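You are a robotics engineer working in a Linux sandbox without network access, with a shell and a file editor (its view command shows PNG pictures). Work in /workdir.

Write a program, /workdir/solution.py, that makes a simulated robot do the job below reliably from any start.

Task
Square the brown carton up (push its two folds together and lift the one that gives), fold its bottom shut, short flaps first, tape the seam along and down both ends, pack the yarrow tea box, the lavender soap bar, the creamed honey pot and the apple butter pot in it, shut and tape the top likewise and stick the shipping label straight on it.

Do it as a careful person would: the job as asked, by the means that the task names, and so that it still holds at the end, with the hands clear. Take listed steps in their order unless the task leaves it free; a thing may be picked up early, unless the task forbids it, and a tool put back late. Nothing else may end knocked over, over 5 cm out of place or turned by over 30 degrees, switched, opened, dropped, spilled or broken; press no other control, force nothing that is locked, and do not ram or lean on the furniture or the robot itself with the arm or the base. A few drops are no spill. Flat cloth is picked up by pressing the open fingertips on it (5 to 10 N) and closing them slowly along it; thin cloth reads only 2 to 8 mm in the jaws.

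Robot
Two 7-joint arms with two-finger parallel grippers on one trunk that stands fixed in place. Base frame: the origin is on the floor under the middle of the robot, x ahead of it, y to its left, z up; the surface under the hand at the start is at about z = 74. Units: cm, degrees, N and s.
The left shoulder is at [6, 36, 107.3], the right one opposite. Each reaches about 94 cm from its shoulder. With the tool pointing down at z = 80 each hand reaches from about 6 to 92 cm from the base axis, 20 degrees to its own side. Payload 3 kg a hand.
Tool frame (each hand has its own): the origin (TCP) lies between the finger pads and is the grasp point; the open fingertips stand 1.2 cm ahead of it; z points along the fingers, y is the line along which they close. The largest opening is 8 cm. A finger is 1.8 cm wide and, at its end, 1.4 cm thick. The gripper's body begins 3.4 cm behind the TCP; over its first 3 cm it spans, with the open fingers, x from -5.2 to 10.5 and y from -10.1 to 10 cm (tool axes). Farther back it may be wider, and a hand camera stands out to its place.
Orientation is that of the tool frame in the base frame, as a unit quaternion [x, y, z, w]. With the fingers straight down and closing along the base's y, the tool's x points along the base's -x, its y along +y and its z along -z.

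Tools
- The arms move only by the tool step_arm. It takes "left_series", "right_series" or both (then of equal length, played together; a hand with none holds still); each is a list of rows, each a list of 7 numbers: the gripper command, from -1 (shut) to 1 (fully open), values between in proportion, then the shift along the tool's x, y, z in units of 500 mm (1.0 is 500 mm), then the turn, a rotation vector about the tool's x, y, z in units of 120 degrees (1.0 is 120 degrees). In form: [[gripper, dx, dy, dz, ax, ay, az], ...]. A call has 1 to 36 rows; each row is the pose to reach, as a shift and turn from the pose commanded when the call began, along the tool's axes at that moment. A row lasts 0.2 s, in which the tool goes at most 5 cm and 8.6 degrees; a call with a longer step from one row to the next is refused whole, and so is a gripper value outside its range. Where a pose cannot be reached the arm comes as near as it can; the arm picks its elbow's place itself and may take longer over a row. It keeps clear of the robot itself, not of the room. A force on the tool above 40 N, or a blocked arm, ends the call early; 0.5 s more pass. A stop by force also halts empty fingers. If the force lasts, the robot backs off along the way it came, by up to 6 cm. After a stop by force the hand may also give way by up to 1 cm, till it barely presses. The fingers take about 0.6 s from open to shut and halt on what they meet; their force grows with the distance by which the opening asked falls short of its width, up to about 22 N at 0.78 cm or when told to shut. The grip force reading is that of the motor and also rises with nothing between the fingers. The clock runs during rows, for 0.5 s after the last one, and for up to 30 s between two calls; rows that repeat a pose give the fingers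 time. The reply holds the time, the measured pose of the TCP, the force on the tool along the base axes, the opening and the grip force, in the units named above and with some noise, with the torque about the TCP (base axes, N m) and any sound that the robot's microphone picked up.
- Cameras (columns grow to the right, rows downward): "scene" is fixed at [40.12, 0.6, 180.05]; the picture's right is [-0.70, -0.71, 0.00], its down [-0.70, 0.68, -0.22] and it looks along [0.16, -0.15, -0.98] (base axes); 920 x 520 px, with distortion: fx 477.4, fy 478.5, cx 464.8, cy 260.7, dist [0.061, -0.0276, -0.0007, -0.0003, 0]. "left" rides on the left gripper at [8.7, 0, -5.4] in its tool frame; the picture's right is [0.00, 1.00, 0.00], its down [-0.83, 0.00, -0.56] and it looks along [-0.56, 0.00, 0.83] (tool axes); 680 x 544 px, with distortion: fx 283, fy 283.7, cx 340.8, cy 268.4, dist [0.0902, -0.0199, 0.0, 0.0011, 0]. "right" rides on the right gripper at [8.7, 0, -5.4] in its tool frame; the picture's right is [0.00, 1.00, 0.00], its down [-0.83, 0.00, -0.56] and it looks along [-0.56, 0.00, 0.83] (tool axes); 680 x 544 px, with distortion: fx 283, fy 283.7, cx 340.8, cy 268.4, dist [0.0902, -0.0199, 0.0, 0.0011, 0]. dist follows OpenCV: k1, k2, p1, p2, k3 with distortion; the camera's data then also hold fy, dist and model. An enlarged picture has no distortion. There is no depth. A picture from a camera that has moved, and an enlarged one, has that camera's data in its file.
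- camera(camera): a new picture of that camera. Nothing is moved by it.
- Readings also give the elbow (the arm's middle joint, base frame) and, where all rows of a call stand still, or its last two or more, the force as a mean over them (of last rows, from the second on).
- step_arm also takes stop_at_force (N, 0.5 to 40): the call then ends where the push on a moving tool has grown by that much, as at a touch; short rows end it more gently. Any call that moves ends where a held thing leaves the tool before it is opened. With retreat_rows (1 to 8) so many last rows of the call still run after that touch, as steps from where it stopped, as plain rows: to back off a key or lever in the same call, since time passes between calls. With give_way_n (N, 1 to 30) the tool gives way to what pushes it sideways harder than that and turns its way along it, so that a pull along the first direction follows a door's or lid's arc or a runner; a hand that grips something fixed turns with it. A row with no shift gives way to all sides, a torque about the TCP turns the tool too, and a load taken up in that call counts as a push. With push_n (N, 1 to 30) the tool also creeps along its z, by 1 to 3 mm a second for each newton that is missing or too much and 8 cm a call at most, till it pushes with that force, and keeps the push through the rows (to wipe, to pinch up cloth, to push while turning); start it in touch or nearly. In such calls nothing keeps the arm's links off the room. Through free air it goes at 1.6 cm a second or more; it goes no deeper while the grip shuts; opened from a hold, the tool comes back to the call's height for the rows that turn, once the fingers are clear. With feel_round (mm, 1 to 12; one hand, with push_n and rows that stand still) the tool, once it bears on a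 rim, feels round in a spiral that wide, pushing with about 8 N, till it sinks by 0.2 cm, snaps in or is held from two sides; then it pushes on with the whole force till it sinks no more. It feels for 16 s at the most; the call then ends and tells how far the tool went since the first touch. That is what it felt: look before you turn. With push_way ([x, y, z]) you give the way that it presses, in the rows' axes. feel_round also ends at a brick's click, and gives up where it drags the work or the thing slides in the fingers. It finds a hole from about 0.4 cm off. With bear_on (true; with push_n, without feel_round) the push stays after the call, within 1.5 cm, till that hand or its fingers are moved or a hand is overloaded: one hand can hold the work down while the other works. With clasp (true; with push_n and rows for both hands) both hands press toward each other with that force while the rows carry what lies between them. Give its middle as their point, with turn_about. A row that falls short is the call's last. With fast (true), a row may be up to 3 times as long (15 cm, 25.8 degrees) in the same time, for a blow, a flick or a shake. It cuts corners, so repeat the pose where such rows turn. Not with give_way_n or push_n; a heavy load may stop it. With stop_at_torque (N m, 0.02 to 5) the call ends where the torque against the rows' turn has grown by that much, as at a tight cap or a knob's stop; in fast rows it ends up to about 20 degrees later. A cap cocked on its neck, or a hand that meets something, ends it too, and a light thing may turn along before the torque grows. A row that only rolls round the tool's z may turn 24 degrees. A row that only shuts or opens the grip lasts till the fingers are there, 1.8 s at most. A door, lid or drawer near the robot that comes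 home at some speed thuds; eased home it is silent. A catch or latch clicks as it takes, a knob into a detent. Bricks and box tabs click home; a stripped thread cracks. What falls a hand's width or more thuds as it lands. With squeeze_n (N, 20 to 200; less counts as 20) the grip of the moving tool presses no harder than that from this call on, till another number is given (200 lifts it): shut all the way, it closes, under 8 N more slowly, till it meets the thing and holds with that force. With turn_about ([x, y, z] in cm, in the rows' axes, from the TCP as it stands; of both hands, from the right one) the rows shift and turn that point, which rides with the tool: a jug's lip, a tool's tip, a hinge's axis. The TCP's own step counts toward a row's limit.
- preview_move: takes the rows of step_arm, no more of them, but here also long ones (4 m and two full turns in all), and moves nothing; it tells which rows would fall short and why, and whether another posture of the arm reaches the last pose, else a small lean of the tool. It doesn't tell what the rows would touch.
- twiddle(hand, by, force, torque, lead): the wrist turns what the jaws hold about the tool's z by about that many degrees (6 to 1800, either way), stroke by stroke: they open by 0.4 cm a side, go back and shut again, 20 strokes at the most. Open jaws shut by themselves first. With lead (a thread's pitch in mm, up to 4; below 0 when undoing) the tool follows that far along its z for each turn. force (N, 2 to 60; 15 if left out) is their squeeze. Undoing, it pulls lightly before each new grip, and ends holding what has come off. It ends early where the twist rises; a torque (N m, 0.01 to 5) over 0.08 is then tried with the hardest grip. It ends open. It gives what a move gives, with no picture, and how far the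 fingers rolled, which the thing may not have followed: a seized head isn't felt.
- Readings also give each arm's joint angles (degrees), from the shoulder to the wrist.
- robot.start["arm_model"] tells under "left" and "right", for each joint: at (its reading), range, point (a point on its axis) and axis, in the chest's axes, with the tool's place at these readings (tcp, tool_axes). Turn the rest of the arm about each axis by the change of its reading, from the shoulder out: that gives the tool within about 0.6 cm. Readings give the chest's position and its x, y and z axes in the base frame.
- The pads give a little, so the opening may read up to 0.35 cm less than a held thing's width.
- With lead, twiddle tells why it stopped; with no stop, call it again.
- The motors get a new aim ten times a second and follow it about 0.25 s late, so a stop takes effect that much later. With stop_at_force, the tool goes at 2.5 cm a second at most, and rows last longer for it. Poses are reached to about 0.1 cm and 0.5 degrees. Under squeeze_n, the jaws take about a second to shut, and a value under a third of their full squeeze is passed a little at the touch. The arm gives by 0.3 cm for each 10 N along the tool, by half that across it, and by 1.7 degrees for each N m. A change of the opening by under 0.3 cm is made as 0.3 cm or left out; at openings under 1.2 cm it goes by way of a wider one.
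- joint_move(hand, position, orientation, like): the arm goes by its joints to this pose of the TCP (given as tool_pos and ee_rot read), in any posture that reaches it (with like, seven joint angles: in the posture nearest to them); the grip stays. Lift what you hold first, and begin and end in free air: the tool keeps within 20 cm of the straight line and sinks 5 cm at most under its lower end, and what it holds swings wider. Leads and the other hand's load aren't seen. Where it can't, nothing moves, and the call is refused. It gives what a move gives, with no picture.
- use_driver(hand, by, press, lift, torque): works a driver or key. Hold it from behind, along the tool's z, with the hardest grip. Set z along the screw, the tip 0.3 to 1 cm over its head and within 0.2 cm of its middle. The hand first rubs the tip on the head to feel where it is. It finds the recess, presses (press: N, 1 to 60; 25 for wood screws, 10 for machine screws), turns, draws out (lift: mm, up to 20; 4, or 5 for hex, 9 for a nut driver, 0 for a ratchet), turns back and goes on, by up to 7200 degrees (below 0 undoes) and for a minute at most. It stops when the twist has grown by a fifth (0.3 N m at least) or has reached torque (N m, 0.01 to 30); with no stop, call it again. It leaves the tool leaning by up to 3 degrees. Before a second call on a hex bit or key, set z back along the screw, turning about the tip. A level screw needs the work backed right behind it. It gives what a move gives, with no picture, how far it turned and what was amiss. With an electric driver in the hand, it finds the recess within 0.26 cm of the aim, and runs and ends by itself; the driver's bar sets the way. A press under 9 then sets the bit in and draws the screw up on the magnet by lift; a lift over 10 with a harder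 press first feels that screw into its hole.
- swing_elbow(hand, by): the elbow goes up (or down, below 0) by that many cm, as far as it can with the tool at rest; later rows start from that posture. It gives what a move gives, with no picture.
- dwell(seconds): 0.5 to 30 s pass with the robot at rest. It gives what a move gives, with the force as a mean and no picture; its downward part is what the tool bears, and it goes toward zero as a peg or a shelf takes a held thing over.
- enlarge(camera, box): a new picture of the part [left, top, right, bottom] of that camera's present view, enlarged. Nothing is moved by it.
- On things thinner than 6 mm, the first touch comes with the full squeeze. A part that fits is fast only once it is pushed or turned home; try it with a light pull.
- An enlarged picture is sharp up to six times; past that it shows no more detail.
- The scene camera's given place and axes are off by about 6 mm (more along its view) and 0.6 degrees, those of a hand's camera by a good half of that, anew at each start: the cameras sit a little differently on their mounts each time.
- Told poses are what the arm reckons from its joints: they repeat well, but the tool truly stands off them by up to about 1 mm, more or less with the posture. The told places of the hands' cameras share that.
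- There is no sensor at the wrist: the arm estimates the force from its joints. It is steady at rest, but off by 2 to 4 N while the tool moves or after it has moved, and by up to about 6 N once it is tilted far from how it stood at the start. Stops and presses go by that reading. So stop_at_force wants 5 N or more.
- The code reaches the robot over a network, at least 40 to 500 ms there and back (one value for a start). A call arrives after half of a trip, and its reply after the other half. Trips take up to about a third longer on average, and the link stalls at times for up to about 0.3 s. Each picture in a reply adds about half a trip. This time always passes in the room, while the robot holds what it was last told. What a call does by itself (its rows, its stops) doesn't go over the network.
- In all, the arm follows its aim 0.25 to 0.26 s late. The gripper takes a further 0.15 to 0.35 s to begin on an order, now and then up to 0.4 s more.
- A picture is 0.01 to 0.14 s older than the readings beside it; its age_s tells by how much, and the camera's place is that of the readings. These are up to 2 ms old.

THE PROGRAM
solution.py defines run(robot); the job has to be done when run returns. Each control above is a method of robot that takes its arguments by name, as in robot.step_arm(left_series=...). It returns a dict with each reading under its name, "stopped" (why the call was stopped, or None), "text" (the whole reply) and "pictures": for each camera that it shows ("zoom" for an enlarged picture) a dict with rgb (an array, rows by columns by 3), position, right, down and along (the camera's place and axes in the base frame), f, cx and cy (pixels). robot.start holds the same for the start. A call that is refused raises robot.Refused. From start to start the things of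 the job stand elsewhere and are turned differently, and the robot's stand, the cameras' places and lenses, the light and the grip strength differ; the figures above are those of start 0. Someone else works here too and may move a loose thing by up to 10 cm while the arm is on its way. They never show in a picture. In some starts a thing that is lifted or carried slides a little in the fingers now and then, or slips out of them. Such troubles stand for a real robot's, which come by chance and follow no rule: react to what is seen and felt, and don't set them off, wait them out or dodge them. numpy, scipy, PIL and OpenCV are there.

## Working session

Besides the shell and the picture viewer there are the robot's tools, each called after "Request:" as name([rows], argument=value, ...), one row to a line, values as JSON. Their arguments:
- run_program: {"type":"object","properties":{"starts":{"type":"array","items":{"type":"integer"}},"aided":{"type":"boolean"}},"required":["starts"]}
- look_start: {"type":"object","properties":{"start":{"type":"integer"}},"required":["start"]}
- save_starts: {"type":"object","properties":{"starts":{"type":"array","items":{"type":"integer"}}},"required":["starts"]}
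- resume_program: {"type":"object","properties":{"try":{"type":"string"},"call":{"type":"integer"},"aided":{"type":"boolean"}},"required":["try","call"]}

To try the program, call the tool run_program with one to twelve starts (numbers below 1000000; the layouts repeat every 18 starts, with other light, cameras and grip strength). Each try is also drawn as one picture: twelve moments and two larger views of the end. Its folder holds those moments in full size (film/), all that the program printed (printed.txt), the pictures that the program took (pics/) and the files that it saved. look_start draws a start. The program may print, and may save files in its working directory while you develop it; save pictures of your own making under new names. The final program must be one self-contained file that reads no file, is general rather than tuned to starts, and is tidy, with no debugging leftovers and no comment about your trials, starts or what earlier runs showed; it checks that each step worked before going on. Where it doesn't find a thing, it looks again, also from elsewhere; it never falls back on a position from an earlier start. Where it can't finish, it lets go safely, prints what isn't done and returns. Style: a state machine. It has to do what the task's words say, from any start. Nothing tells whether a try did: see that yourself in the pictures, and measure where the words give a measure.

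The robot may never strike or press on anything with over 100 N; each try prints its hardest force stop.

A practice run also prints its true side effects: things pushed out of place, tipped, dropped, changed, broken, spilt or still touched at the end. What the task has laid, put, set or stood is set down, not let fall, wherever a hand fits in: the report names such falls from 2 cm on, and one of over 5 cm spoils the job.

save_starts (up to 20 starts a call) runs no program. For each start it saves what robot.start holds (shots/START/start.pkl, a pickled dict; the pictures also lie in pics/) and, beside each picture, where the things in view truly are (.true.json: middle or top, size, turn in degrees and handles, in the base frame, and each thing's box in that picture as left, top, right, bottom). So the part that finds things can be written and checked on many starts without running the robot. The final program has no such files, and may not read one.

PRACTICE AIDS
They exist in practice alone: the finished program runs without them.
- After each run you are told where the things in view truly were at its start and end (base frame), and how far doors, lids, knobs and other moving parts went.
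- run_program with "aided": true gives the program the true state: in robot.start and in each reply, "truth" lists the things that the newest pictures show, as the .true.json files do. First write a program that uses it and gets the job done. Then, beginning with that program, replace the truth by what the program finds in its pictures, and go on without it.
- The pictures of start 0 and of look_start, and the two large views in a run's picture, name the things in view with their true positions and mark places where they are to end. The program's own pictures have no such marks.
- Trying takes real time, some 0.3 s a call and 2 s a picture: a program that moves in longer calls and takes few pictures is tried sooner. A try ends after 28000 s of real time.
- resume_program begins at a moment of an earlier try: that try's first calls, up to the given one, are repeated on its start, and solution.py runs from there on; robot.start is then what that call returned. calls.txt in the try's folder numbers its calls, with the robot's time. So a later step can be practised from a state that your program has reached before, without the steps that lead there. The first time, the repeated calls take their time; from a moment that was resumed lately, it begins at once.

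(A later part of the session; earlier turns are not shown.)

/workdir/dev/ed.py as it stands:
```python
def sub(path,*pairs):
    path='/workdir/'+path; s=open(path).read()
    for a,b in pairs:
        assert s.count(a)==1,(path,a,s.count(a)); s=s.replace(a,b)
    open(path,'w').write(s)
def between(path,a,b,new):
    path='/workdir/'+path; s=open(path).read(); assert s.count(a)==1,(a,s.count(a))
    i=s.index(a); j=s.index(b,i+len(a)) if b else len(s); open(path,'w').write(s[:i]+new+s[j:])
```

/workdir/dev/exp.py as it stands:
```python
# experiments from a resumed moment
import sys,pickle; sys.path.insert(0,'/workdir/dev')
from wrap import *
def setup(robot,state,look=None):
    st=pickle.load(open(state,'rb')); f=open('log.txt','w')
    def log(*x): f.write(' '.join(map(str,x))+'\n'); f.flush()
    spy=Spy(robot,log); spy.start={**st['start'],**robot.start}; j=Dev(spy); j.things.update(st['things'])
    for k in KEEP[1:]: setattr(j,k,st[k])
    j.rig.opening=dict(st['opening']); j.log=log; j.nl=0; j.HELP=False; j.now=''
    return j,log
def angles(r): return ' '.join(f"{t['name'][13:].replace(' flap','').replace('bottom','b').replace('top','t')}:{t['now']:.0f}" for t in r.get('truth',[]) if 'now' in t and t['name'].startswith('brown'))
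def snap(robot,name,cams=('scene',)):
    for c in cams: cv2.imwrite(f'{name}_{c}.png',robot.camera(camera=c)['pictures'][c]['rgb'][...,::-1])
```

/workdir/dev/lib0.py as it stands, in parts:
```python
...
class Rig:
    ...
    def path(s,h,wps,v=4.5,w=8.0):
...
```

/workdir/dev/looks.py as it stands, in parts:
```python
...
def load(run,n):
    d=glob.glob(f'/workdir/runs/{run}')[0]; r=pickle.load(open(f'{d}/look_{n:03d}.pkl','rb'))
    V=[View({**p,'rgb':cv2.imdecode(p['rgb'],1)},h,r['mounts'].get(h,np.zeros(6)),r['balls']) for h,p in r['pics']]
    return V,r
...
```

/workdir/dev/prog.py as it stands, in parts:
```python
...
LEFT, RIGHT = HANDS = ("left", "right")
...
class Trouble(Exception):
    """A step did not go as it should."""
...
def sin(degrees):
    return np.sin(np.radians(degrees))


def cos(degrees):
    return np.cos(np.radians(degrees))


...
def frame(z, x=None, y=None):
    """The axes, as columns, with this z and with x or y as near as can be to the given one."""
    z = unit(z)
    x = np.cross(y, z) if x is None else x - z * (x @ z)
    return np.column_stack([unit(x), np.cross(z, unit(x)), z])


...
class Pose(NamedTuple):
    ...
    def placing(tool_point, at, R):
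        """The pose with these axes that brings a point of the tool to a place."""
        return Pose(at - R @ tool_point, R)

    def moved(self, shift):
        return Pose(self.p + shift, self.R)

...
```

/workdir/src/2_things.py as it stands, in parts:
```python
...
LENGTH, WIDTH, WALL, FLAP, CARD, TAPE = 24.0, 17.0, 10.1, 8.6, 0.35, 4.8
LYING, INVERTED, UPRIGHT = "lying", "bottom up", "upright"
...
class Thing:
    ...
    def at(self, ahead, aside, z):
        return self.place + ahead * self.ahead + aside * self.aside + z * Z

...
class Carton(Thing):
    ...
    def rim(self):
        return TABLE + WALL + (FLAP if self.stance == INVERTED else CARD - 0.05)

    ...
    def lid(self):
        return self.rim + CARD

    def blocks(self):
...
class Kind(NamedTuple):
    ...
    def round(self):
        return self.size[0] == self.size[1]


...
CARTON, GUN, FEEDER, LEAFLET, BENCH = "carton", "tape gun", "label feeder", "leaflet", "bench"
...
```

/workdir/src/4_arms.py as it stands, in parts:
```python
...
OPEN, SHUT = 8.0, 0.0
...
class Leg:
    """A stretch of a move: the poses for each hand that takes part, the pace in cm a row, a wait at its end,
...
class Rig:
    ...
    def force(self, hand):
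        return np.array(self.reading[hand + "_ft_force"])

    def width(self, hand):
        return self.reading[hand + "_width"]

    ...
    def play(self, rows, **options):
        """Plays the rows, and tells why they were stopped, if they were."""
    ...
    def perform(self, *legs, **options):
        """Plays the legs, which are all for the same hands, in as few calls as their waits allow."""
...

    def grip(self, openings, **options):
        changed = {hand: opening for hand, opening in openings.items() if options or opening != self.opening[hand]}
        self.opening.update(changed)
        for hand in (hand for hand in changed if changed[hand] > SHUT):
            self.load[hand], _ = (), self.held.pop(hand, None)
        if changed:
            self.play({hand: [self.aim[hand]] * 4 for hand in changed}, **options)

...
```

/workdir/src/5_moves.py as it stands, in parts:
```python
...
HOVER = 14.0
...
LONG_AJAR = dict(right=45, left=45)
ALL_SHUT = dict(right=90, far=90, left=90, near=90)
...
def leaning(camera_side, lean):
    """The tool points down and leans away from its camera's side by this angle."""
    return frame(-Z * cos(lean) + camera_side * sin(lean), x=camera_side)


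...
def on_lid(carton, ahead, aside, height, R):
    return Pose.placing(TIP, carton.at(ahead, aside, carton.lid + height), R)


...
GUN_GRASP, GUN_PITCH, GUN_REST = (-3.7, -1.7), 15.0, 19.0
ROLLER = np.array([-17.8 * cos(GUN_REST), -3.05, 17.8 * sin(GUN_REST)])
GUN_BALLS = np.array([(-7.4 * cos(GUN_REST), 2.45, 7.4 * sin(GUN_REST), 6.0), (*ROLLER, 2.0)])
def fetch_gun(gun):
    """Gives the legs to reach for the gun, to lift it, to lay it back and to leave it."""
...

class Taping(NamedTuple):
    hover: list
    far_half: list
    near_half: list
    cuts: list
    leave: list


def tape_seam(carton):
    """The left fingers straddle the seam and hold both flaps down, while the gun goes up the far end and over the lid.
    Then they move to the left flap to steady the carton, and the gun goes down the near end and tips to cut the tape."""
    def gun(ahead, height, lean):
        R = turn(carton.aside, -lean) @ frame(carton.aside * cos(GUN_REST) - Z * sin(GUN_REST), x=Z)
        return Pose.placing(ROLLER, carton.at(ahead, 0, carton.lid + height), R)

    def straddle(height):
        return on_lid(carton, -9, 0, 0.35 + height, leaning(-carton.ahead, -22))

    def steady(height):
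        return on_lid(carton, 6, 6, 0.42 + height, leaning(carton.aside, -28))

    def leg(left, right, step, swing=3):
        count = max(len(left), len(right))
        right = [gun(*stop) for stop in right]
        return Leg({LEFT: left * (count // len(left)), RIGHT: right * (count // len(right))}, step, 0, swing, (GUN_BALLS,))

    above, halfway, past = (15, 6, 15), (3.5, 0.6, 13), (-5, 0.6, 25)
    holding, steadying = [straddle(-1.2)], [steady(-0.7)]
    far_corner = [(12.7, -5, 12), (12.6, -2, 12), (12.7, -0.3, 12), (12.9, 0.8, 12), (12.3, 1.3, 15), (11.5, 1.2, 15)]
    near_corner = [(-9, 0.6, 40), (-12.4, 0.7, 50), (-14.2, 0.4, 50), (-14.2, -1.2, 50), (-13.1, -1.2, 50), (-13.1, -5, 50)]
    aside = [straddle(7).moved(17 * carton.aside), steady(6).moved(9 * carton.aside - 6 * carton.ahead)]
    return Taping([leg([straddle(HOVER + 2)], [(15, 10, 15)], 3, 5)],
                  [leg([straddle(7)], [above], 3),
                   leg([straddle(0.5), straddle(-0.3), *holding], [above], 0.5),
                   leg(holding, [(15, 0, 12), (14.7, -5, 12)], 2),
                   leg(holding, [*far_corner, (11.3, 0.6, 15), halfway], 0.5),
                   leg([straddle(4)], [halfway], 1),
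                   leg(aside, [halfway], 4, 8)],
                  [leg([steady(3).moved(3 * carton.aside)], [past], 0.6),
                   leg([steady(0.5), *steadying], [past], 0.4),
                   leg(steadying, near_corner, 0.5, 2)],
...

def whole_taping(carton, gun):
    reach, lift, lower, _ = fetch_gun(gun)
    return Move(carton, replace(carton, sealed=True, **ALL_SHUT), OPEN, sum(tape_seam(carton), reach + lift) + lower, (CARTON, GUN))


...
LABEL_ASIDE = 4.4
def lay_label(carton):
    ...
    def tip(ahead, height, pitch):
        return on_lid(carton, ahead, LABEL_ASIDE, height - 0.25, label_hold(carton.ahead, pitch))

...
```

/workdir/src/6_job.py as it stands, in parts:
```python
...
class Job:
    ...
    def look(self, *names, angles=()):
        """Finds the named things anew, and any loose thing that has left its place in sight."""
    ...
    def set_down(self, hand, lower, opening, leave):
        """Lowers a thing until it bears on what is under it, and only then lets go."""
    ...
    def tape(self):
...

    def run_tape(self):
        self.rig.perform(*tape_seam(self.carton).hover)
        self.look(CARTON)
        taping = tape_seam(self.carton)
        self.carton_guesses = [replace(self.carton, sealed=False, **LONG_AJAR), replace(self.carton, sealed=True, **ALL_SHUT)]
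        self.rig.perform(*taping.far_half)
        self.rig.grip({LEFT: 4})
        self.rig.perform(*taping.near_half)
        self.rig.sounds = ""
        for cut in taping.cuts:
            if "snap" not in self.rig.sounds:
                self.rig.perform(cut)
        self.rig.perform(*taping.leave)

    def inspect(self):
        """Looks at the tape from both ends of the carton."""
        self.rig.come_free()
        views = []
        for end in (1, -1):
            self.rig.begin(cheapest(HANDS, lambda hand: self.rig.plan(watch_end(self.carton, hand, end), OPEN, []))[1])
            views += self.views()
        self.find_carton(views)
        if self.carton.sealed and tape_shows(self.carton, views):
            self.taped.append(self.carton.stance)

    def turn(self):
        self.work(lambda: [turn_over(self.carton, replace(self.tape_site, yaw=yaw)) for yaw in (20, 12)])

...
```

Request:
run_program(starts=[42,49,55,62,63,64,65,66], aided=true)

```text
start 42: the program ran to its end; ended at 548 s after 279 calls; force stops 0; side effects: none; picture: runs/058_start42/film.png
truly, at the start (base frame, cm): brown carton middle [58.3, -18.2, 74.2], turned -88.0 degrees; yarrow tea box middle [65.7, 0.2, 75.8], turned -20.0 degrees; brown carton inside top [53.9, -18.3, 82.8], turned -88.0 degrees; lavender soap bar middle [66.4, 20.6, 75.3], turned -129.0 degrees; creamed honey pot middle [61.4, 10.1, 76.0], turned 30.0 degrees; apple butter pot middle [51.2, 17.3, 76.0], turned -129.0 degrees; shipping label middle [81.3, 8.0, 81.5], turned -96.0 degrees; brown carton front bottom flap middle [49.0, -18.5, 74.2], turned to 0.0 degrees (shut 90.0, open 0.0); brown carton left bottom flap middle [49.2, -15.0, 74.9], turned to 0.0 degrees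 (shut 90.0, open 0.0); brown carton left wall middle [58.2, -14.7, 74.9], turned to 2.0 degrees (shut 90.0, open 0.0); brown carton back bottom flap middle [49.7, -35.5, 75.2], turned to 0.0 degrees (shut 90.0, open 0.0); brown carton back wall middle [59.0, -35.1, 75.2], turned to 178.0 degrees (shut 90.0, open 0.0); brown carton left top flap middle [67.2, -14.3, 74.9], turned to 0.0 degrees (shut 90.0, open 0.0); brown carton front top flap middle [67.7, -17.8, 74.2], turned to 0.0 degrees (shut 90.0, open 0.0); brown carton back top flap middle [68.4, -34.7, 75.2], turned to 0.0 degrees (shut 90.0, open 0.0)
truly, at the end (base frame, cm): brown carton middle [58.3, -18.2, 74.2], turned -88.0 degrees; yarrow tea box middle [65.8, 0.2, 75.8], turned -20.0 degrees; brown carton inside top [53.9, -18.3, 82.8], turned -88.0 degrees; lavender soap bar middle [66.4, 20.5, 75.3], turned -129.0 degrees; creamed honey pot middle [61.4, 10.1, 76.0], turned 30.0 degrees; apple butter pot middle [51.4, 17.3, 76.0], turned -131.0 degrees; shipping label middle [81.3, 8.0, 81.5], turned -96.0 degrees; brown carton right bottom flap middle [50.2, -39.0, 74.5], turned to -0.0 degrees (shut 90.0, open 0.0); label feeder middle [83.8, 7.7, 77.7], turned -96.0 degrees; brown carton left bottom flap middle [49.2, -15.0, 74.9], turned to 0.0 degrees (shut 90.0, open 0.0); brown carton right wall middle [59.2, -38.7, 74.5], turned to 2.0 degrees (shut 90.0, open 0.0); brown carton left wall middle [58.2, -14.7, 74.9], turned to 2.0 degrees (shut 90.0, open 0.0); brown carton back bottom flap middle [49.7, -35.5, 75.2], turned to 0.0 degrees (shut 90.0, open 0.0); brown carton back wall middle [59.0, -35.1, 75.2], turned to 178.0 degrees (shut 90.0, open 0.0); brown carton right top flap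 middle [68.2, -38.3, 74.5], turned to -0.0 degrees (shut 90.0, open 0.0); brown carton left top flap middle [67.2, -14.3, 74.9], turned to 0.0 degrees (shut 90.0, open 0.0)
truly, parts that move: brown carton front bottom flap turns from 90 (shut) to 0 (open) degrees: 0 at the start, 0 to 0 on the way, 0 at the end; brown carton left bottom flap turns from 90 (shut) to 0 (open) degrees: 0 at the start, 0 to 0 on the way, 0 at the end; brown carton left wall turns from 90 (shut) to 0 (open) degrees: 2 at the start, 2 to 2 on the way, 2 at the end; brown carton back bottom flap turns from 90 (shut) to 0 (open) degrees: 0 at the start, 0 to 0 on the way, 0 at the end; brown carton back wall turns from 90 (shut) to 0 (open) degrees: 178 at the start, 178 to 178 on the way, 178 at the end; brown carton left top flap turns from 90 (shut) to 0 (open) degrees: 0 at the start, 0 to 0 on the way, 0 at the end; brown carton front top flap turns from 90 (shut) to 0 (open) degrees: 0 at the start, 0 to 0 on the way, 0 at the end; brown carton back top flap turns from 90 (shut) to 0 (open) degrees: 0 at the start, 0 to 0 on the way, 0 at the end

start 49: the program ran to its end; ended at 398 s after 185 calls; force stops 0; side effects: none; picture: runs/058_start49/film.png
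truly, at the start (base frame, cm): brown carton middle [59.0, -11.0, 74.2], turned -104.0 degrees; yarrow tea box middle [61.0, 12.0, 75.8], turned 104.0 degrees; brown carton inside top [54.6, -10.0, 82.8], turned -104.0 degrees; lavender soap bar middle [61.5, 25.7, 75.3], turned 85.0 degrees; creamed honey pot middle [46.9, 29.4, 76.0], turned 174.0 degrees; apple butter pot middle [47.5, 10.1, 76.0], turned 73.0 degrees; shipping label middle [73.0, 18.0, 81.5], turned -90.0 degrees; brown carton back top flap middle [64.1, -29.7, 75.2], turned to 0.0 degrees (shut 90.0, open 0.0); brown carton front top flap middle [68.1, -13.2, 74.2], turned to 0.0 degrees (shut 90.0, open 0.0); brown carton back wall middle [55.0, -27.5, 75.2], turned to 178.0 degrees (shut 90.0, open 0.0); brown carton left top flap middle [68.5, -9.7, 74.9], turned to 0.0 degrees (shut 90.0, open 0.0); brown carton left wall middle [59.8, -7.6, 74.9], turned to 2.0 degrees (shut 90.0, open 0.0); brown carton back bottom flap middle [45.9, -25.4, 75.2], turned to 0.0 degrees (shut 90.0, open 0.0); label feeder middle [75.6, 18.0, 77.7], turned -90.0 degrees; brown carton front bottom flap middle [49.8, -8.8, 74.2], turned to 0.0 degrees (shut 90.0, open 0.0); brown carton left bottom flap middle [51.0, -5.5, 74.9], turned to 0.0 degrees (shut 90.0, open 0.0)
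truly, at the end (base frame, cm): brown carton middle [59.0, -11.0, 74.2], turned -104.0 degrees; yarrow tea box middle [61.0, 12.0, 75.8], turned 104.0 degrees; brown carton inside top [54.6, -10.0, 82.8], turned -104.0 degrees; lavender soap bar middle [61.5, 25.7, 75.3], turned 85.0 degrees; creamed honey pot middle [46.8, 29.3, 76.0], turned 178.0 degrees; apple butter pot middle [47.5, 10.1, 76.0], turned 72.0 degrees; shipping label middle [73.0, 18.0, 81.5], turned -90.0 degrees; brown carton left bottom flap middle [51.0, -5.5, 74.9], turned to 0.0 degrees (shut 90.0, open 0.0); brown carton front bottom flap middle [49.8, -8.8, 74.2], turned to 0.0 degrees (shut 90.0, open 0.0); brown carton left wall middle [59.8, -7.6, 74.9], turned to 2.0 degrees (shut 90.0, open 0.0); label feeder middle [75.6, 18.0, 77.7], turned -90.0 degrees; red tape gun middle [60.3, -59.3, 76.9], turned 11.0 degrees; brown carton left top flap middle [68.5, -9.7, 74.9], turned to 0.0 degrees (shut 90.0, open 0.0); brown carton front top flap middle [68.1, -13.2, 74.2], turned to 0.0 degrees (shut 90.0, open 0.0); brown carton back bottom flap middle [45.9, -25.4, 75.2], turned to 0.0 degrees (shut 90.0, open 0.0); brown carton right top flap middle [62.9, -33.1, 74.5], turned to -0.0 degrees (shut 90.0, open 0.0)
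truly, parts that move: brown carton back top flap turns from 90 (shut) to 0 (open) degrees: 0 at the start, 0 to 0 on the way, 0 at the end; brown carton front top flap turns from 90 (shut) to 0 (open) degrees: 0 at the start, 0 to 0 on the way, 0 at the end; brown carton back wall turns from 90 (shut) to 0 (open) degrees: 178 at the start, 178 to 178 on the way, 178 at the end; brown carton left top flap turns from 90 (shut) to 0 (open) degrees: 0 at the start, 0 to 0 on the way, 0 at the end; brown carton left wall turns from 90 (shut) to 0 (open) degrees: 2 at the start, 2 to 2 on the way, 2 at the end; brown carton back bottom flap turns from 90 (shut) to 0 (open) degrees: 0 at the start, 0 to 0 on the way, 0 at the end; brown carton front bottom flap turns from 90 (shut) to 0 (open) degrees: 0 at the start, 0 to 0 on the way, 0 at the end; brown carton left bottom flap turns from 90 (shut) to 0 (open) degrees: 0 at the start, 0 to 0 on the way, 0 at the end

start 55: the program ran to its end; ended at 534 s after 262 calls; force stops 0; side effects: none; picture: runs/058_start55/film.png
truly, at the start (base frame, cm): brown carton middle [51.5, -18.8, 74.2], turned -82.0 degrees; yarrow tea box middle [70.3, -6.6, 75.8], turned 137.0 degrees; brown carton inside top [47.1, -19.4, 82.8], turned -82.0 degrees; lavender soap bar middle [57.5, 16.4, 75.3], turned -48.0 degrees; creamed honey pot middle [46.9, 6.4, 76.0], turned -151.0 degrees; apple butter pot middle [44.4, 19.4, 76.0], turned -18.0 degrees; shipping label middle [74.9, 18.7, 81.5], turned -59.0 degrees; brown carton back top flap middle [63.3, -34.2, 75.2], turned to 0.0 degrees (shut 90.0, open 0.0); brown carton back wall middle [54.0, -35.6, 75.2], turned to 178.0 degrees (shut 90.0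, open 0.0); brown carton front top flap middle [60.8, -17.4, 74.2], turned to 0.0 degrees (shut 90.0, open 0.0); brown carton left top flap middle [59.9, -14.0, 74.9], turned to 0.0 degrees (shut 90.0, open 0.0); brown carton left wall middle [51.0, -15.3, 74.9], turned to 2.0 degrees (shut 90.0, open 0.0); brown carton back bottom flap middle [44.7, -37.0, 75.2], turned to 0.0 degrees (shut 90.0, open 0.0); brown carton front bottom flap middle [42.2, -20.2, 74.2], turned to 0.0 degrees (shut 90.0, open 0.0); brown carton left bottom flap middle [42.1, -16.6, 74.9], turned to 0.0 degrees (shut 90.0, open 0.0); carton leaflet middle [91.0, -26.4, 87.3], turned -93.0 degrees
truly, at the end (base frame, cm): brown carton middle [51.5, -18.8, 74.2], turned -82.0 degrees; yarrow tea box middle [70.3, -6.7, 75.8], turned 137.0 degrees; brown carton inside top [47.1, -19.4, 82.8], turned -82.0 degrees; lavender soap bar middle [57.5, 16.3, 75.3], turned -48.0 degrees; creamed honey pot middle [46.8, 6.3, 76.0], turned -154.0 degrees; apple butter pot middle [44.5, 19.3, 76.0], turned -18.0 degrees; shipping label middle [74.9, 18.7, 81.5], turned -59.0 degrees; red tape gun middle [60.0, -59.7, 76.9], turned 10.0 degrees; label feeder middle [77.1, 20.0, 77.7], turned -59.0 degrees; brown carton right wall middle [54.5, -39.1, 74.5], turned to 2.0 degrees (shut 90.0, open 0.0); brown carton right bottom flap middle [45.6, -40.4, 74.5], turned to -0.0 degrees (shut 90.0, open 0.0); brown carton back wall middle [54.0, -35.6, 75.2], turned to 178.0 degrees (shut 90.0, open 0.0); brown carton back bottom flap middle [44.7, -37.0, 75.2], turned to 0.0 degrees (shut 90.0, open 0.0); brown carton right top flap middle [63.4, -37.7, 74.5], turned to -0.0 degrees (shut 90.0, open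 0.0); brown carton back top flap middle [63.3, -34.2, 75.2], turned to 0.0 degrees (shut 90.0, open 0.0); brown carton left wall middle [51.0, -15.3, 74.9], turned to 2.0 degrees (shut 90.0, open 0.0)
truly, parts that move: brown carton back top flap turns from 90 (shut) to 0 (open) degrees: 0 at the start, 0 to 0 on the way, 0 at the end; brown carton back wall turns from 90 (shut) to 0 (open) degrees: 178 at the start, 178 to 178 on the way, 178 at the end; brown carton front top flap turns from 90 (shut) to 0 (open) degrees: 0 at the start, 0 to 0 on the way, 0 at the end; brown carton left top flap turns from 90 (shut) to 0 (open) degrees: 0 at the start, 0 to 0 on the way, 0 at the end; brown carton left wall turns from 90 (shut) to 0 (open) degrees: 2 at the start, 2 to 2 on the way, 2 at the end; brown carton back bottom flap turns from 90 (shut) to 0 (open) degrees: 0 at the start, 0 to 0 on the way, 0 at the end; brown carton front bottom flap turns from 90 (shut) to 0 (open) degrees: 0 at the start, 0 to 0 on the way, 0 at the end; brown carton left bottom flap turns from 90 (shut) to 0 (open) degrees: 0 at the start, 0 to 0 on the way, 0 at the end

start 62: the program ran to its end; ended at 619 s after 272 calls; force stops 0; side effects: none; picture: runs/058_start62/film.png
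truly, at the start (base frame, cm): brown carton middle [56.8, -24.2, 74.2], turned -90.0 degrees; yarrow tea box middle [56.6, -6.0, 75.8], turned 133.0 degrees; brown carton inside top [52.4, -24.2, 82.8], turned -90.0 degrees; lavender soap bar middle [57.3, 4.5, 75.3], turned 158.0 degrees; creamed honey pot middle [40.0, 3.2, 76.0], turned 143.0 degrees; apple butter pot middle [58.0, 20.8, 76.0], turned -142.0 degrees; shipping label middle [73.0, 8.0, 81.5], turned -90.0 degrees; brown carton back bottom flap middle [47.5, -41.2, 75.2], turned to 0.0 degrees (shut 90.0, open 0.0); brown carton front bottom flap middle [47.4, -24.2, 74.2], turned to 0.0 degrees (shut 90.0, open 0.0); brown carton back wall middle [56.9, -41.2, 75.2], turned to 178.0 degrees (shut 90.0, open 0.0); brown carton left bottom flap middle [47.8, -20.7, 74.9], turned to 0.0 degrees (shut 90.0, open 0.0); brown carton left wall middle [56.8, -20.7, 74.9], turned to 2.0 degrees (shut 90.0, open 0.0); brown carton back top flap middle [66.2, -41.2, 75.2], turned to 0.0 degrees (shut 90.0, open 0.0); brown carton front top flap middle [66.2, -24.2, 74.2], turned to 0.0 degrees (shut 90.0, open 0.0); brown carton left top flap middle [65.8, -20.7, 74.9], turned to 0.0 degrees (shut 90.0, open 0.0); label feeder middle [75.6, 8.0, 77.7], turned -90.0 degrees
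truly, at the end (base frame, cm): brown carton middle [56.8, -24.2, 74.2], turned -90.0 degrees; yarrow tea box middle [56.7, -6.1, 75.8], turned 133.0 degrees; brown carton inside top [52.4, -24.2, 82.8], turned -90.0 degrees; lavender soap bar middle [57.4, 4.6, 75.3], turned 157.0 degrees; creamed honey pot middle [40.0, 3.3, 76.0], turned 142.0 degrees; apple butter pot middle [58.1, 20.7, 76.0], turned -142.0 degrees; shipping label middle [73.0, 8.0, 81.5], turned -90.0 degrees; label feeder middle [75.6, 8.0, 77.7], turned -90.0 degrees; brown carton right wall middle [56.9, -44.7, 74.5], turned to 2.0 degrees (shut 90.0, open 0.0); brown carton back wall middle [56.9, -41.2, 75.2], turned to 178.0 degrees (shut 90.0, open 0.0); brown carton right bottom flap middle [47.9, -44.7, 74.5], turned to -0.0 degrees (shut 90.0, open 0.0); brown carton back bottom flap middle [47.5, -41.2, 75.2], turned to 0.0 degrees (shut 90.0, open 0.0); red tape gun middle [60.1, -69.4, 76.9], turned 10.0 degrees; brown carton right top flap middle [65.9, -44.7, 74.5], turned to -0.0 degrees (shut 90.0, open 0.0); brown carton back top flap middle [66.2, -41.2, 75.2], turned to 0.0 degrees (shut 90.0, open 0.0)
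truly, parts that move: brown carton back bottom flap turns from 90 (shut) to 0 (open) degrees: 0 at the start, 0 to 0 on the way, 0 at the end; brown carton front bottom flap turns from 90 (shut) to 0 (open) degrees: 0 at the start, 0 to 0 on the way, 0 at the end; brown carton back wall turns from 90 (shut) to 0 (open) degrees: 178 at the start, 178 to 178 on the way, 178 at the end; brown carton left bottom flap turns from 90 (shut) to 0 (open) degrees: 0 at the start, 0 to 0 on the way, 0 at the end; brown carton left wall turns from 90 (shut) to 0 (open) degrees: 2 at the start, 2 to 2 on the way, 2 at the end; brown carton back top flap turns from 90 (shut) to 0 (open) degrees: 0 at the start, 0 to 0 on the way, 0 at the end; brown carton front top flap turns from 90 (shut) to 0 (open) degrees: 0 at the start, 0 to 0 on the way, 0 at the end; brown carton left top flap turns from 90 (shut) to 0 (open) degrees: 0 at the start, 0 to 0 on the way, 0 at the end

start 63: the program ran to its end; ended at 561 s after 269 calls; force stops 0; side effects: none; picture: runs/058_start63/film.png
truly, at the start (base frame, cm): brown carton middle [64.8, -23.2, 74.2], turned -110.0 degrees; yarrow tea box middle [56.3, 25.2, 75.8], turned 164.0 degrees; brown carton inside top [60.7, -21.6, 82.8], turned -110.0 degrees; lavender soap bar middle [50.9, 3.1, 75.3], turned 53.0 degrees; creamed honey pot middle [61.9, 9.6, 76.0], turned -7.0 degrees; apple butter pot middle [67.7, 19.1, 76.0], turned -129.0 degrees; shipping label middle [78.2, 6.3, 81.5], turned -92.0 degrees; brown carton left bottom flap middle [57.6, -16.8, 74.9], turned to 0.0 degrees (shut 90.0, open 0.0); brown carton front bottom flap middle [56.0, -19.9, 74.2], turned to 0.0 degrees (shut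 90.0, open 0.0); brown carton left wall middle [66.1, -19.9, 74.9], turned to 2.0 degrees (shut 90.0, open 0.0); brown carton back bottom flap middle [50.1, -35.8, 75.2], turned to 0.0 degrees (shut 90.0, open 0.0); brown carton back wall middle [58.9, -39.1, 75.2], turned to 178.0 degrees (shut 90.0, open 0.0); brown carton left top flap middle [74.5, -23.1, 74.9], turned to 0.0 degrees (shut 90.0, open 0.0); brown carton front top flap middle [73.6, -26.5, 74.2], turned to 0.0 degrees (shut 90.0, open 0.0); brown carton back top flap middle [67.7, -42.4, 75.2], turned to 0.0 degrees (shut 90.0, open 0.0); label feeder middle [80.8, 6.2, 77.7], turned -92.0 degrees
truly, at the end (base frame, cm): brown carton middle [64.8, -23.2, 74.2], turned -110.0 degrees; yarrow tea box middle [56.3, 25.2, 75.8], turned 164.0 degrees; brown carton inside top [60.7, -21.6, 82.8], turned -110.0 degrees; lavender soap bar middle [50.9, 3.0, 75.3], turned 53.0 degrees; creamed honey pot middle [61.8, 9.7, 76.0], turned -7.0 degrees; apple butter pot middle [67.7, 19.0, 76.0], turned -129.0 degrees; shipping label middle [78.2, 6.3, 81.5], turned -92.0 degrees; label feeder middle [80.8, 6.2, 77.7], turned -92.0 degrees; jar of damsons middle [102.0, 12.0, 82.2], turned -95.0 degrees; brown carton right wall middle [57.7, -42.4, 74.5], turned to 2.0 degrees (shut 90.0, open 0.0); brown carton back wall middle [58.9, -39.1, 75.2], turned to 178.0 degrees (shut 90.0, open 0.0); red tape gun middle [65.1, -64.7, 76.9], turned 10.0 degrees; brown carton right bottom flap middle [49.3, -39.3, 74.5], turned to -0.0 degrees (shut 90.0, open 0.0); brown carton right top flap middle [66.1, -45.6, 74.5], turned to -0.0 degrees (shut 90.0, open 0.0); brown carton back bottom flap middle [50.1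, -35.8, 75.2], turned to 0.0 degrees (shut 90.0, open 0.0); brown carton back top flap middle [67.7, -42.4, 75.2], turned to 0.0 degrees (shut 90.0, open 0.0)
truly, parts that move: brown carton left bottom flap turns from 90 (shut) to 0 (open) degrees: 0 at the start, 0 to 0 on the way, 0 at the end; brown carton front bottom flap turns from 90 (shut) to 0 (open) degrees: 0 at the start, 0 to 0 on the way, 0 at the end; brown carton left wall turns from 90 (shut) to 0 (open) degrees: 2 at the start, 2 to 2 on the way, 2 at the end; brown carton back bottom flap turns from 90 (shut) to 0 (open) degrees: 0 at the start, 0 to 0 on the way, 0 at the end; brown carton back wall turns from 90 (shut) to 0 (open) degrees: 178 at the start, 178 to 178 on the way, 178 at the end; brown carton left top flap turns from 90 (shut) to 0 (open) degrees: 0 at the start, 0 to 0 on the way, 0 at the end; brown carton front top flap turns from 90 (shut) to 0 (open) degrees: 0 at the start, 0 to 0 on the way, 0 at the end; brown carton back top flap turns from 90 (shut) to 0 (open) degrees: 0 at the start, 0 to 0 on the way, 0 at the end

start 64: the program ran to its end; ended at 563 s after 268 calls; force stops 0; side effects: none; picture: runs/058_start64/film.png
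truly, at the start (base frame, cm): brown carton middle [51.9, -9.3, 74.2], turned -76.0 degrees; yarrow tea box middle [66.7, 28.5, 75.8], turned 173.0 degrees; lavender soap bar middle [58.1, 17.7, 75.3], turned -165.0 degrees; creamed honey pot middle [44.5, 11.7, 76.0], turned -168.0 degrees; apple butter pot middle [46.5, 28.1, 76.0], turned 136.0 degrees; shipping label middle [77.3, 21.2, 81.5], turned -92.0 degrees; brown carton back top flap middle [65.2, -23.5, 75.2], turned to 0.0 degrees (shut 90.0, open 0.0); brown carton back wall middle [56.1, -25.8, 75.2], turned to 178.0 degrees (shut 90.0, open 0.0); brown carton front top flap middle [60.9, -7.0, 74.2], turned to 0.0 degrees (shut 90.0, open 0.0); brown carton back bottom flap middle [47.0, -28.1, 75.2], turned to 0.0 degrees (shut 90.0, open 0.0); brown carton left top flap middle [59.7, -3.7, 74.9], turned to 0.0 degrees (shut 90.0, open 0.0); brown carton left wall middle [51.0, -5.9, 74.9], turned to 2.0 degrees (shut 90.0, open 0.0); label feeder middle [79.9, 21.2, 77.7], turned -92.0 degrees; carton leaflet middle [89.2, -14.9, 87.3], turned -81.0 degrees; brown carton front bottom flap middle [42.8, -11.7, 74.2], turned to 0.0 degrees (shut 90.0, open 0.0); brown carton left bottom flap middle [42.3, -8.2, 74.9], turned to 0.0 degrees (shut 90.0, open 0.0)
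truly, at the end (base frame, cm): brown carton middle [51.9, -9.3, 74.2], turned -76.0 degrees; yarrow tea box middle [66.8, 28.5, 75.8], turned 172.0 degrees; brown carton inside top [47.5, -10.5, 82.8], turned -76.0 degrees; lavender soap bar middle [58.3, 17.6, 75.3], turned -166.0 degrees; creamed honey pot middle [44.5, 11.7, 76.0], turned -168.0 degrees; apple butter pot middle [46.5, 28.2, 76.0], turned 137.0 degrees; shipping label middle [77.3, 21.2, 81.5], turned -92.0 degrees; red tape gun middle [60.1, -54.7, 76.9], turned 10.0 degrees; label feeder middle [79.9, 21.2, 77.7], turned -92.0 degrees; brown carton left wall middle [51.0, -5.9, 74.9], turned to 2.0 degrees (shut 90.0, open 0.0); brown carton left top flap middle [59.7, -3.7, 74.9], turned to 0.0 degrees (shut 90.0, open 0.0); brown carton right bottom flap middle [48.3, -31.4, 74.5], turned to -0.0 degrees (shut 90.0, open 0.0); brown carton left bottom flap middle [42.3, -8.2, 74.9], turned to 0.0 degrees (shut 90.0, open 0.0); brown carton right wall middle [57.0, -29.2, 74.5], turned to 2.0 degrees (shut 90.0, open 0.0)
truly, parts that move: brown carton back top flap turns from 90 (shut) to 0 (open) degrees: 0 at the start, 0 to 0 on the way, 0 at the end; brown carton back wall turns from 90 (shut) to 0 (open) degrees: 178 at the start, 178 to 178 on the way, 178 at the end; brown carton front top flap turns from 90 (shut) to 0 (open) degrees: 0 at the start, 0 to 0 on the way, 0 at the end; brown carton back bottom flap turns from 90 (shut) to 0 (open) degrees: 0 at the start, 0 to 0 on the way, 0 at the end; brown carton left top flap turns from 90 (shut) to 0 (open) degrees: 0 at the start, 0 to 0 on the way, 0 at the end; brown carton left wall turns from 90 (shut) to 0 (open) degrees: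 2 at the start, 2 to 2 on the way, 2 at the end; brown carton front bottom flap turns from 90 (shut) to 0 (open) degrees: 0 at the start, 0 to 0 on the way, 0 at the end; brown carton left bottom flap turns from 90 (shut) to 0 (open) degrees: 0 at the start, 0 to 0 on the way, 0 at the end

start 65: the program ran to its end; ended at 487 s after 222 calls; force stops 0; side effects: order honey was dropped, not set down; creamed honey pot was let fall 7 cm into its place; picture: runs/058_start65/film.png
truly, at the start (base frame, cm): brown carton middle [58.7, -9.7, 74.2], turned -85.0 degrees; yarrow tea box middle [61.8, 33.3, 75.8], turned 178.0 degrees; brown carton inside top [54.3, -10.1, 82.8], turned -85.0 degrees; lavender soap bar middle [71.1, 12.4, 75.3], turned 124.0 degrees; creamed honey pot middle [52.0, 14.6, 76.0], turned 72.0 degrees; apple butter pot middle [50.4, 30.9, 76.0], turned 98.0 degrees; shipping label middle [85.3, 16.8, 81.5], turned -74.0 degrees; brown carton left wall middle [58.4, -6.2, 74.9], turned to 2.0 degrees (shut 90.0, open 0.0); brown carton left bottom flap middle [49.5, -7.0, 74.9], turned to 0.0 degrees (shut 90.0, open 0.0); brown carton front bottom flap middle [49.4, -10.5, 74.2], turned to 0.0 degrees (shut 90.0, open 0.0); brown carton left top flap middle [67.4, -5.5, 74.9], turned to 0.0 degrees (shut 90.0, open 0.0); brown carton front top flap middle [68.1, -9.0, 74.2], turned to 0.0 degrees (shut 90.0, open 0.0); brown carton back wall middle [60.1, -26.7, 75.2], turned to 178.0 degrees (shut 90.0, open 0.0); brown carton back bottom flap middle [50.7, -27.4, 75.2], turned to 0.0 degrees (shut 90.0, open 0.0); brown carton back top flap middle [69.4, -25.9, 75.2], turned to 0.0 degrees (shut 90.0,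 open 0.0); brown carton right wall middle [60.4, -30.2, 74.5], turned to 2.0 degrees (shut 90.0, open 0.0)
truly, at the end (base frame, cm): brown carton middle [58.7, -9.7, 74.2], turned -85.0 degrees; yarrow tea box middle [61.8, 33.3, 75.8], turned 178.0 degrees; brown carton inside top [54.3, -10.1, 82.8], turned -85.0 degrees; lavender soap bar middle [71.1, 12.4, 75.3], turned 124.0 degrees; creamed honey pot middle [53.1, 11.8, 76.0], turned 70.0 degrees; apple butter pot middle [50.4, 30.8, 76.0], turned 96.0 degrees; shipping label middle [85.3, 16.8, 81.5], turned -74.0 degrees; red tape gun middle [68.7, -61.8, 76.7], turned 72.0 degrees; brown carton right bottom flap middle [51.4, -30.9, 74.5], turned to -0.0 degrees (shut 90.0, open 0.0); brown carton right wall middle [60.4, -30.2, 74.5], turned to 2.0 degrees (shut 90.0, open 0.0)
truly, parts that move: brown carton left wall turns from 90 (shut) to 0 (open) degrees: 2 at the start, 2 to 2 on the way, 2 at the end; brown carton left bottom flap turns from 90 (shut) to 0 (open) degrees: 0 at the start, 0 to 0 on the way, 0 at the end; brown carton front bottom flap turns from 90 (shut) to 0 (open) degrees: 0 at the start, 0 to 0 on the way, 0 at the end; brown carton left top flap turns from 90 (shut) to 0 (open) degrees: 0 at the start, 0 to 0 on the way, 0 at the end; brown carton front top flap turns from 90 (shut) to 0 (open) degrees: 0 at the start, 0 to 0 on the way, 0 at the end; brown carton back wall turns from 90 (shut) to 0 (open) degrees: 178 at the start, 178 to 178 on the way, 178 at the end; brown carton back bottom flap turns from 90 (shut) to 0 (open) degrees: 0 at the start, 0 to 0 on the way, 0 at the end; brown carton back top flap turns from 90 (shut) to 0 (open) degrees: 0 at the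 start, 0 to 0 on the way, 0 at the end

start 66: the program ran to its end; ended at 501 s after 233 calls; force stops 0; side effects: none; picture: runs/058_start66/film.png
truly, at the start (base frame, cm): brown carton middle [56.0, -21.5, 74.2], turned -90.0 degrees; yarrow tea box middle [61.5, -0.4, 75.8], turned 110.0 degrees; brown carton inside top [51.5, -21.5, 82.8], turned -90.0 degrees; lavender soap bar middle [62.2, 11.8, 75.3], turned 166.0 degrees; creamed honey pot middle [52.1, 19.8, 76.0], turned 59.0 degrees; apple butter pot middle [44.7, 0.2, 76.0], turned -135.0 degrees; shipping label middle [73.0, 8.0, 81.5], turned -90.0 degrees; brown carton back wall middle [56.0, -38.5, 75.2], turned to 178.0 degrees (shut 90.0, open 0.0); brown carton back bottom flap middle [46.6, -38.5, 75.2], turned to 0.0 degrees (shut 90.0, open 0.0); brown carton back top flap middle [65.4, -38.5, 75.2], turned to 0.0 degrees (shut 90.0, open 0.0); label feeder middle [75.6, 8.0, 77.7], turned -90.0 degrees; brown carton front bottom flap middle [46.6, -21.5, 74.2], turned to 0.0 degrees (shut 90.0, open 0.0); brown carton left wall middle [56.0, -18.0, 74.9], turned to 2.0 degrees (shut 90.0, open 0.0); brown carton left bottom flap middle [47.0, -18.0, 74.9], turned to 0.0 degrees (shut 90.0, open 0.0); brown carton front top flap middle [65.4, -21.5, 74.2], turned to 0.0 degrees (shut 90.0, open 0.0); brown carton left top flap middle [65.0, -18.0, 74.9], turned to 0.0 degrees (shut 90.0, open 0.0)
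truly, at the end (base frame, cm): brown carton middle [56.0, -21.5, 74.2], turned -90.0 degrees; yarrow tea box middle [61.5, -0.4, 75.8], turned 110.0 degrees; brown carton inside top [51.5, -21.5, 82.8], turned -90.0 degrees; lavender soap bar middle [62.1, 11.9, 75.3], turned 166.0 degrees; creamed honey pot middle [51.9, 19.7, 76.0], turned 59.0 degrees; apple butter pot middle [44.7, 0.0, 76.0], turned -134.0 degrees; shipping label middle [73.0, 8.0, 81.5], turned -90.0 degrees; brown carton left bottom flap middle [47.0, -18.0, 74.9], turned to 0.0 degrees (shut 90.0, open 0.0); brown carton left wall middle [56.0, -18.0, 74.9], turned to 2.0 degrees (shut 90.0, open 0.0); brown carton front bottom flap middle [46.6, -21.5, 74.2], turned to 0.0 degrees (shut 90.0, open 0.0); brown carton left top flap middle [65.0, -18.0, 74.9], turned to 0.0 degrees (shut 90.0, open 0.0); label feeder middle [75.6, 8.0, 77.7], turned -90.0 degrees; brown carton front top flap middle [65.4, -21.5, 74.2], turned to 0.0 degrees (shut 90.0, open 0.0); brown carton right wall middle [56.0, -42.0, 74.5], turned to 2.0 degrees (shut 90.0, open 0.0); brown carton back wall middle [56.0, -38.5, 75.2], turned to 178.0 degrees (shut 90.0, open 0.0); brown carton right bottom flap middle [47.0, -42.0, 74.5], turned to -0.0 degrees (shut 90.0, open 0.0)
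truly, parts that move: brown carton back wall turns from 90 (shut) to 0 (open) degrees: 178 at the start, 178 to 178 on the way, 178 at the end; brown carton back bottom flap turns from 90 (shut) to 0 (open) degrees: 0 at the start, 0 to 0 on the way, 0 at the end; brown carton back top flap turns from 90 (shut) to 0 (open) degrees: 0 at the start, 0 to 0 on the way, 0 at the end; brown carton front bottom flap turns from 90 (shut) to 0 (open) degrees: 0 at the start, 0 to 0 on the way, 0 at the end; brown carton left wall turns from 90 (shut) to 0 (open) degrees: 2 at the start, 2 to 2 on the way, 2 at the end; brown carton left bottom flap turns from 90 (shut) to 0 (open) degrees: 0 at the start, 0 to 0 on the way, 0 at the end; brown carton front top flap turns from 90 (shut) to 0 (open) degrees: 0 at the start, 0 to 0 on the way, 0 at the end; brown carton left top flap turns from 90 (shut) to 0 (open) degrees: 0 at the start, 0 to 0 on the way, 0 at the end
```

```bash
cd /workdir; for d in runs/058*; do echo == $d; cat $d/log.txt; done
```

```text
== runs/058_start42
  unseen tape gun
0 gun ([-3.4, 1.6, 1.1], 3)
  unseen tape gun
3 tape g mid t113+8 a thing has slipped ou stopped in row 4 ( at [ 69. -62. 110.] -> ([60.7, -67.5, 76.9], 3.0, 0)
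  unseen tape gun
  unseen tape gun
  unseen tape gun
15 tape g lift t483+4 a thing has slipped ou stopped in row 7 ( at [ 67. -72.  88.] -> ([70.2, -72.4, 76.9], 18.0, 0)
end 547.5 set()
== runs/058_start49
  unseen tape gun
0 gun ([-3.5, 1.7, 1.0], 3)
3 tape g lift t100+6 a thing has slipped ou stopped in row 15  at [ 57. -62. 106.] -> ([56.4, -66.8, 76.9], 8.0, 0)
9 tape g lift t222+6 a thing has slipped ou stopped in row 15  at [ 57. -62. 106.] -> ([55.7, -65.6, 76.9], 28.0, 0)
end 397.6 {'yarrow tea box', 'lavender soap bar'}
== runs/058_start55
  unseen tape gun
0 gun ([-3.5, 1.7, 1.2], 4)
2 creame lift t81+4 a thing has slipped ou stopped in row 5 ( at [47.  6. 89.] -> ([47.0, 6.4, 76.0], -155.0, 0)
3 gun ([-3.1, 1.7, 1.1], 4)
6 tape g lift t194+4 a thing has slipped ou stopped in row 6 ( at [ 57. -62.  84.] -> ([59.6, -59.7, 76.9], 11.0, 0)
end 534.4 set()
== runs/058_start62
  unseen tape gun
0 gun ([-3.5, 1.7, 1.2], 3)
3 gun ([-3.4, 1.8, 1.1], 3)
end 619.2 set()
== runs/058_start63
  unseen tape gun
0 gun ([-3.5, 1.7, 1.2], 3)
3 gun ([-3.3, 1.8, 1.1], 3)
end 560.9 set()
== runs/058_start64
  unseen tape gun
0 gun ([-3.5, 1.6, 1.2], 3)
3 tape g lift t110+6 a thing has slipped ou stopped in row 15  at [ 57. -57. 107.] -> ([55.3, -59.2, 76.9], -22.0, 0)
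end 562.9 set()
== runs/058_start65
  unseen tape gun
0 gun ([-3.2, 1.7, 1.1], 4)
3 tape g lift t121+6 a thing has slipped ou stopped in row 5 ( at [ 62. -57.  82.] -> ([65.0, -54.7, 76.9], 10.0, 0)
14 creame lift t423+4 a thing has slipped ou stopped in row 7 ( at [52. 15. 95.] -> ([53.1, 11.8, 76.0], 70.0, 0)
15 tape g mid t442+9 a thing has slipped ou stopped in row 4 ( at [ 64. -51. 109.] -> ([68.7, -61.8, 76.7], 72.0, 176)
end 486.6 {'lavender soap bar', 'tape gun'}
== runs/058_start66
  unseen tape gun
0 gun ([-3.3, 1.8, 1.0], 3)
3 gun ([-3.3, 1.7, 1.0], 3)
end 500.6 {'yarrow tea box'}
```

```bash
cd /workdir
cd dev; cat > /tmp/e.py <<'EOF'
from ed import *
sub('src/2_things.py',
 ("(FLAP if self.stance == INVERTED else CARD - 0.05)","(FLAP if self.stance == INVERTED else 0.2)"),
 ("        return self.rim + CARD\n","        return self.rim + CARD / 2\n"))
between('src/5_moves.py','class Taping(NamedTuple):','def whole_taping',
'''class Taping(NamedTuple):
    hover: list
    to_far_end: list
    to_lid: list
    far_half: list
    to_near_end: list
    down_near_end: list
    cuts: list
    leave: list


def tape_seam(carton, shift=0):
    """The left fingers straddle the seam and hold both flaps down, while the gun goes up the far end and over the lid.
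    Then they move to the left flap to steady the carton, and the gun goes down the near end and tips to cut the tape.
    The gun's path is shifted by what its roller has felt."""
    def gun(ahead, height, lean):
        R = turn(carton.aside, -lean) @ frame(carton.aside * cos(GUN_REST) - Z * sin(GUN_REST), x=Z)
        return Pose.placing(ROLLER, carton.at(ahead, 0, carton.lid + height) + shift, R)

    def straddle(height):
        return on_lid(carton, -9, 0, 0.5 + height, leaning(-carton.ahead, -22))

    def steady(height):
        return on_lid(carton, 6, 6, 0.6 + height, leaning(carton.aside, -28))

    def leg(left, right, step, swing=3):
        count = max(len(left), len(right))
        right = [gun(*stop) for stop in right]
        return Leg({LEFT: left * (count // len(left)), RIGHT: right * (count // len(right))}, step, 0, swing, (GUN_BALLS,))

    above, halfway, past, end = (15, 6, 15), (3.5, 1.15, 13), (-5, 1.15, 25), (-13.1, -5.2)
    holding, steadying = [straddle(-1.2)], [steady(-0.8)]
    far_corner = [(12.7, -2, 12), (12.7, -0.1, 12), (12.9, 0.9, 12), (12.4, 1.35, 15), (11.7, 1.3, 15), (11.5, 1.15, 15)]
    near_corner = [(-9, 1.15, 40), (-12.2, 1.2, 50), (-14.0, 0.9, 50), (-14.0, -0.6, 50), (-13.1, -0.8, 50)]
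    aside = [straddle(7).moved(17 * carton.aside), steady(6).moved(9 * carton.aside - 6 * carton.ahead)]
    return Taping([leg([straddle(HOVER + 2)], [(15, 10, 15)], 3, 5)],
                  [leg([straddle(7)], [above], 3),
                   leg([straddle(0.5), straddle(-0.3), *holding], [above], 0.5),
                   leg(holding, [(15, 0, 12), (14.7, -5.2, 12)], 2),
                   leg(holding, [(12.8, -5.2, 12)], 0.5)],
                  [leg(holding, far_corner, 0.5)],
                  [leg(holding, [halfway], 0.5), leg([straddle(4)], [halfway], 1), leg(aside, [halfway], 4, 8)],
                  [leg([steady(3).moved(3 * carton.aside)], [past], 0.6),
                   leg([steady(0.5), *steadying], [past], 0.4),
                   leg(steadying, near_corner, 0.5, 2)],
                  [leg(steadying, [(*end, 50)], 0.5)],
                  [leg(steadying, [(*end, lean)], 0.5, 2) for lean in (35, 29, 23)],
                  [leg([*steadying, steady(4)], [(-16, -5, 35)], 0.8),
                   leg([steady(HOVER).moved(6 * carton.aside)], [(-16, 7, 25)], 3)])


''')
sub('src/5_moves.py',("on_lid(carton, ahead, LABEL_ASIDE, height - 0.25, label_hold","on_lid(carton, ahead, LABEL_ASIDE, height, label_hold"))
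sub('src/4_arms.py',
 ("    def grip(self, openings","""    def creep(self, hand, step, bears):
        \"\"\"Moves the hand on step by step until `bears` says that it is enough, and gives the shift.\"\"\"
        start = self.aim[hand].p
        for _ in range(10):
            if bears():
                return self.aim[hand].p - start
            self.perform(Leg({hand: [self.aim[hand].moved(step)] * 3}))
        raise Trouble("the hand meets nothing")

    def grip(self, openings"""),
 ("    def width(self, hand):","""    def give(self, hand, point):
        \"\"\"How far a point of the tool is pushed off its aim.\"\"\"
        pose, aim = self.pose(hand), self.aim[hand]
        return pose.p - aim.p + (pose.R - aim.R) @ point

    def width(self, hand):"""))
between('src/6_job.py','    def run_tape(self):','    def inspect(self):',
'''    def run_tape(self):
        """On the walls the wrist's give tells how hard the roller bears, on the lid the force does."""
        rig = self.rig
        rig.perform(*tape_seam(self.carton).hover)
        self.look(CARTON)
        carton = self.carton
        self.carton_guesses = [replace(carton, sealed=False, **LONG_AJAR), replace(carton, sealed=True, **ALL_SHUT)]
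        rig.perform(*tape_seam(carton).to_far_end)
        shift = rig.creep(RIGHT, -0.2 * carton.ahead, lambda: rig.give(RIGHT, ROLLER) @ carton.ahead > 0.45)
        rig.perform(*tape_seam(carton, shift).to_lid)
        free = rig.force(RIGHT)[2]
        shift += rig.creep(RIGHT, -0.1 * Z, lambda: rig.force(RIGHT)[2] - free > 8)
        rig.perform(*tape_seam(carton, shift).far_half)
        rig.grip({LEFT: 4})
        rig.perform(*tape_seam(carton, shift).to_near_end)
        shift += rig.creep(RIGHT, 0.15 * carton.ahead, lambda: rig.give(RIGHT, ROLLER) @ carton.ahead < -0.33)
        taping = tape_seam(carton, shift)
        rig.perform(*taping.down_near_end)
        rig.sounds = ""
        for cut in taping.cuts:
            if "snap" not in rig.sounds:
                rig.perform(cut)
        rig.perform(*taping.leave)

''')
EOF
python3 /tmp/e.py; cd ..; python3 dev/build.py; cat > solution.py <<'EOF'
import sys; sys.path.insert(0,'/workdir/dev')
from exp import *
def run(robot):
    j,log=setup(robot,'/workdir/runs/055_start55/state_270.pkl')
    r=pickle.load(open('/workdir/runs/055_start55/look_048.pkl','rb'))
    rig=j.rig; rig.opening={LEFT:OPEN,RIGHT:SHUT}; c=r['things'][CARTON]; j.things[CARTON]=c; gun=j.things.pop(GUN)
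    B=np.column_stack([c.ahead,c.aside,Z]); o=c.at(0,0,c.lid); play=rig.play
    j.robot.log=lambda x:None
    def logged(*a,**k):
        n=len(rig.sounds); s=play(*a,**k); a=rig.aim[RIGHT]
        log(np.round((a.p+a.R@ROLLER-o)@B,1)[::2],'give',np.round(rig.give(RIGHT,ROLLER)@B,2)[::2],'F',np.round(rig.force(RIGHT)@B,0)[::2],'L',round(rig.force(LEFT)[2]),rig.sounds[n+7:]); return s
    rig.play=logged
    j.run_tape(); rig.play=play
    _,_,lower,leave=fetch_gun(gun); j.set_down(RIGHT,lower,4.4,leave); j.things[GUN]=gun; j.inspect(); log(j.taped)
EOF
```

```text
Traceback (most recent call last):
  File "/tmp/e.py", line 1, in <module>
    from ed import *
ModuleNotFoundError: No module named 'ed'
```

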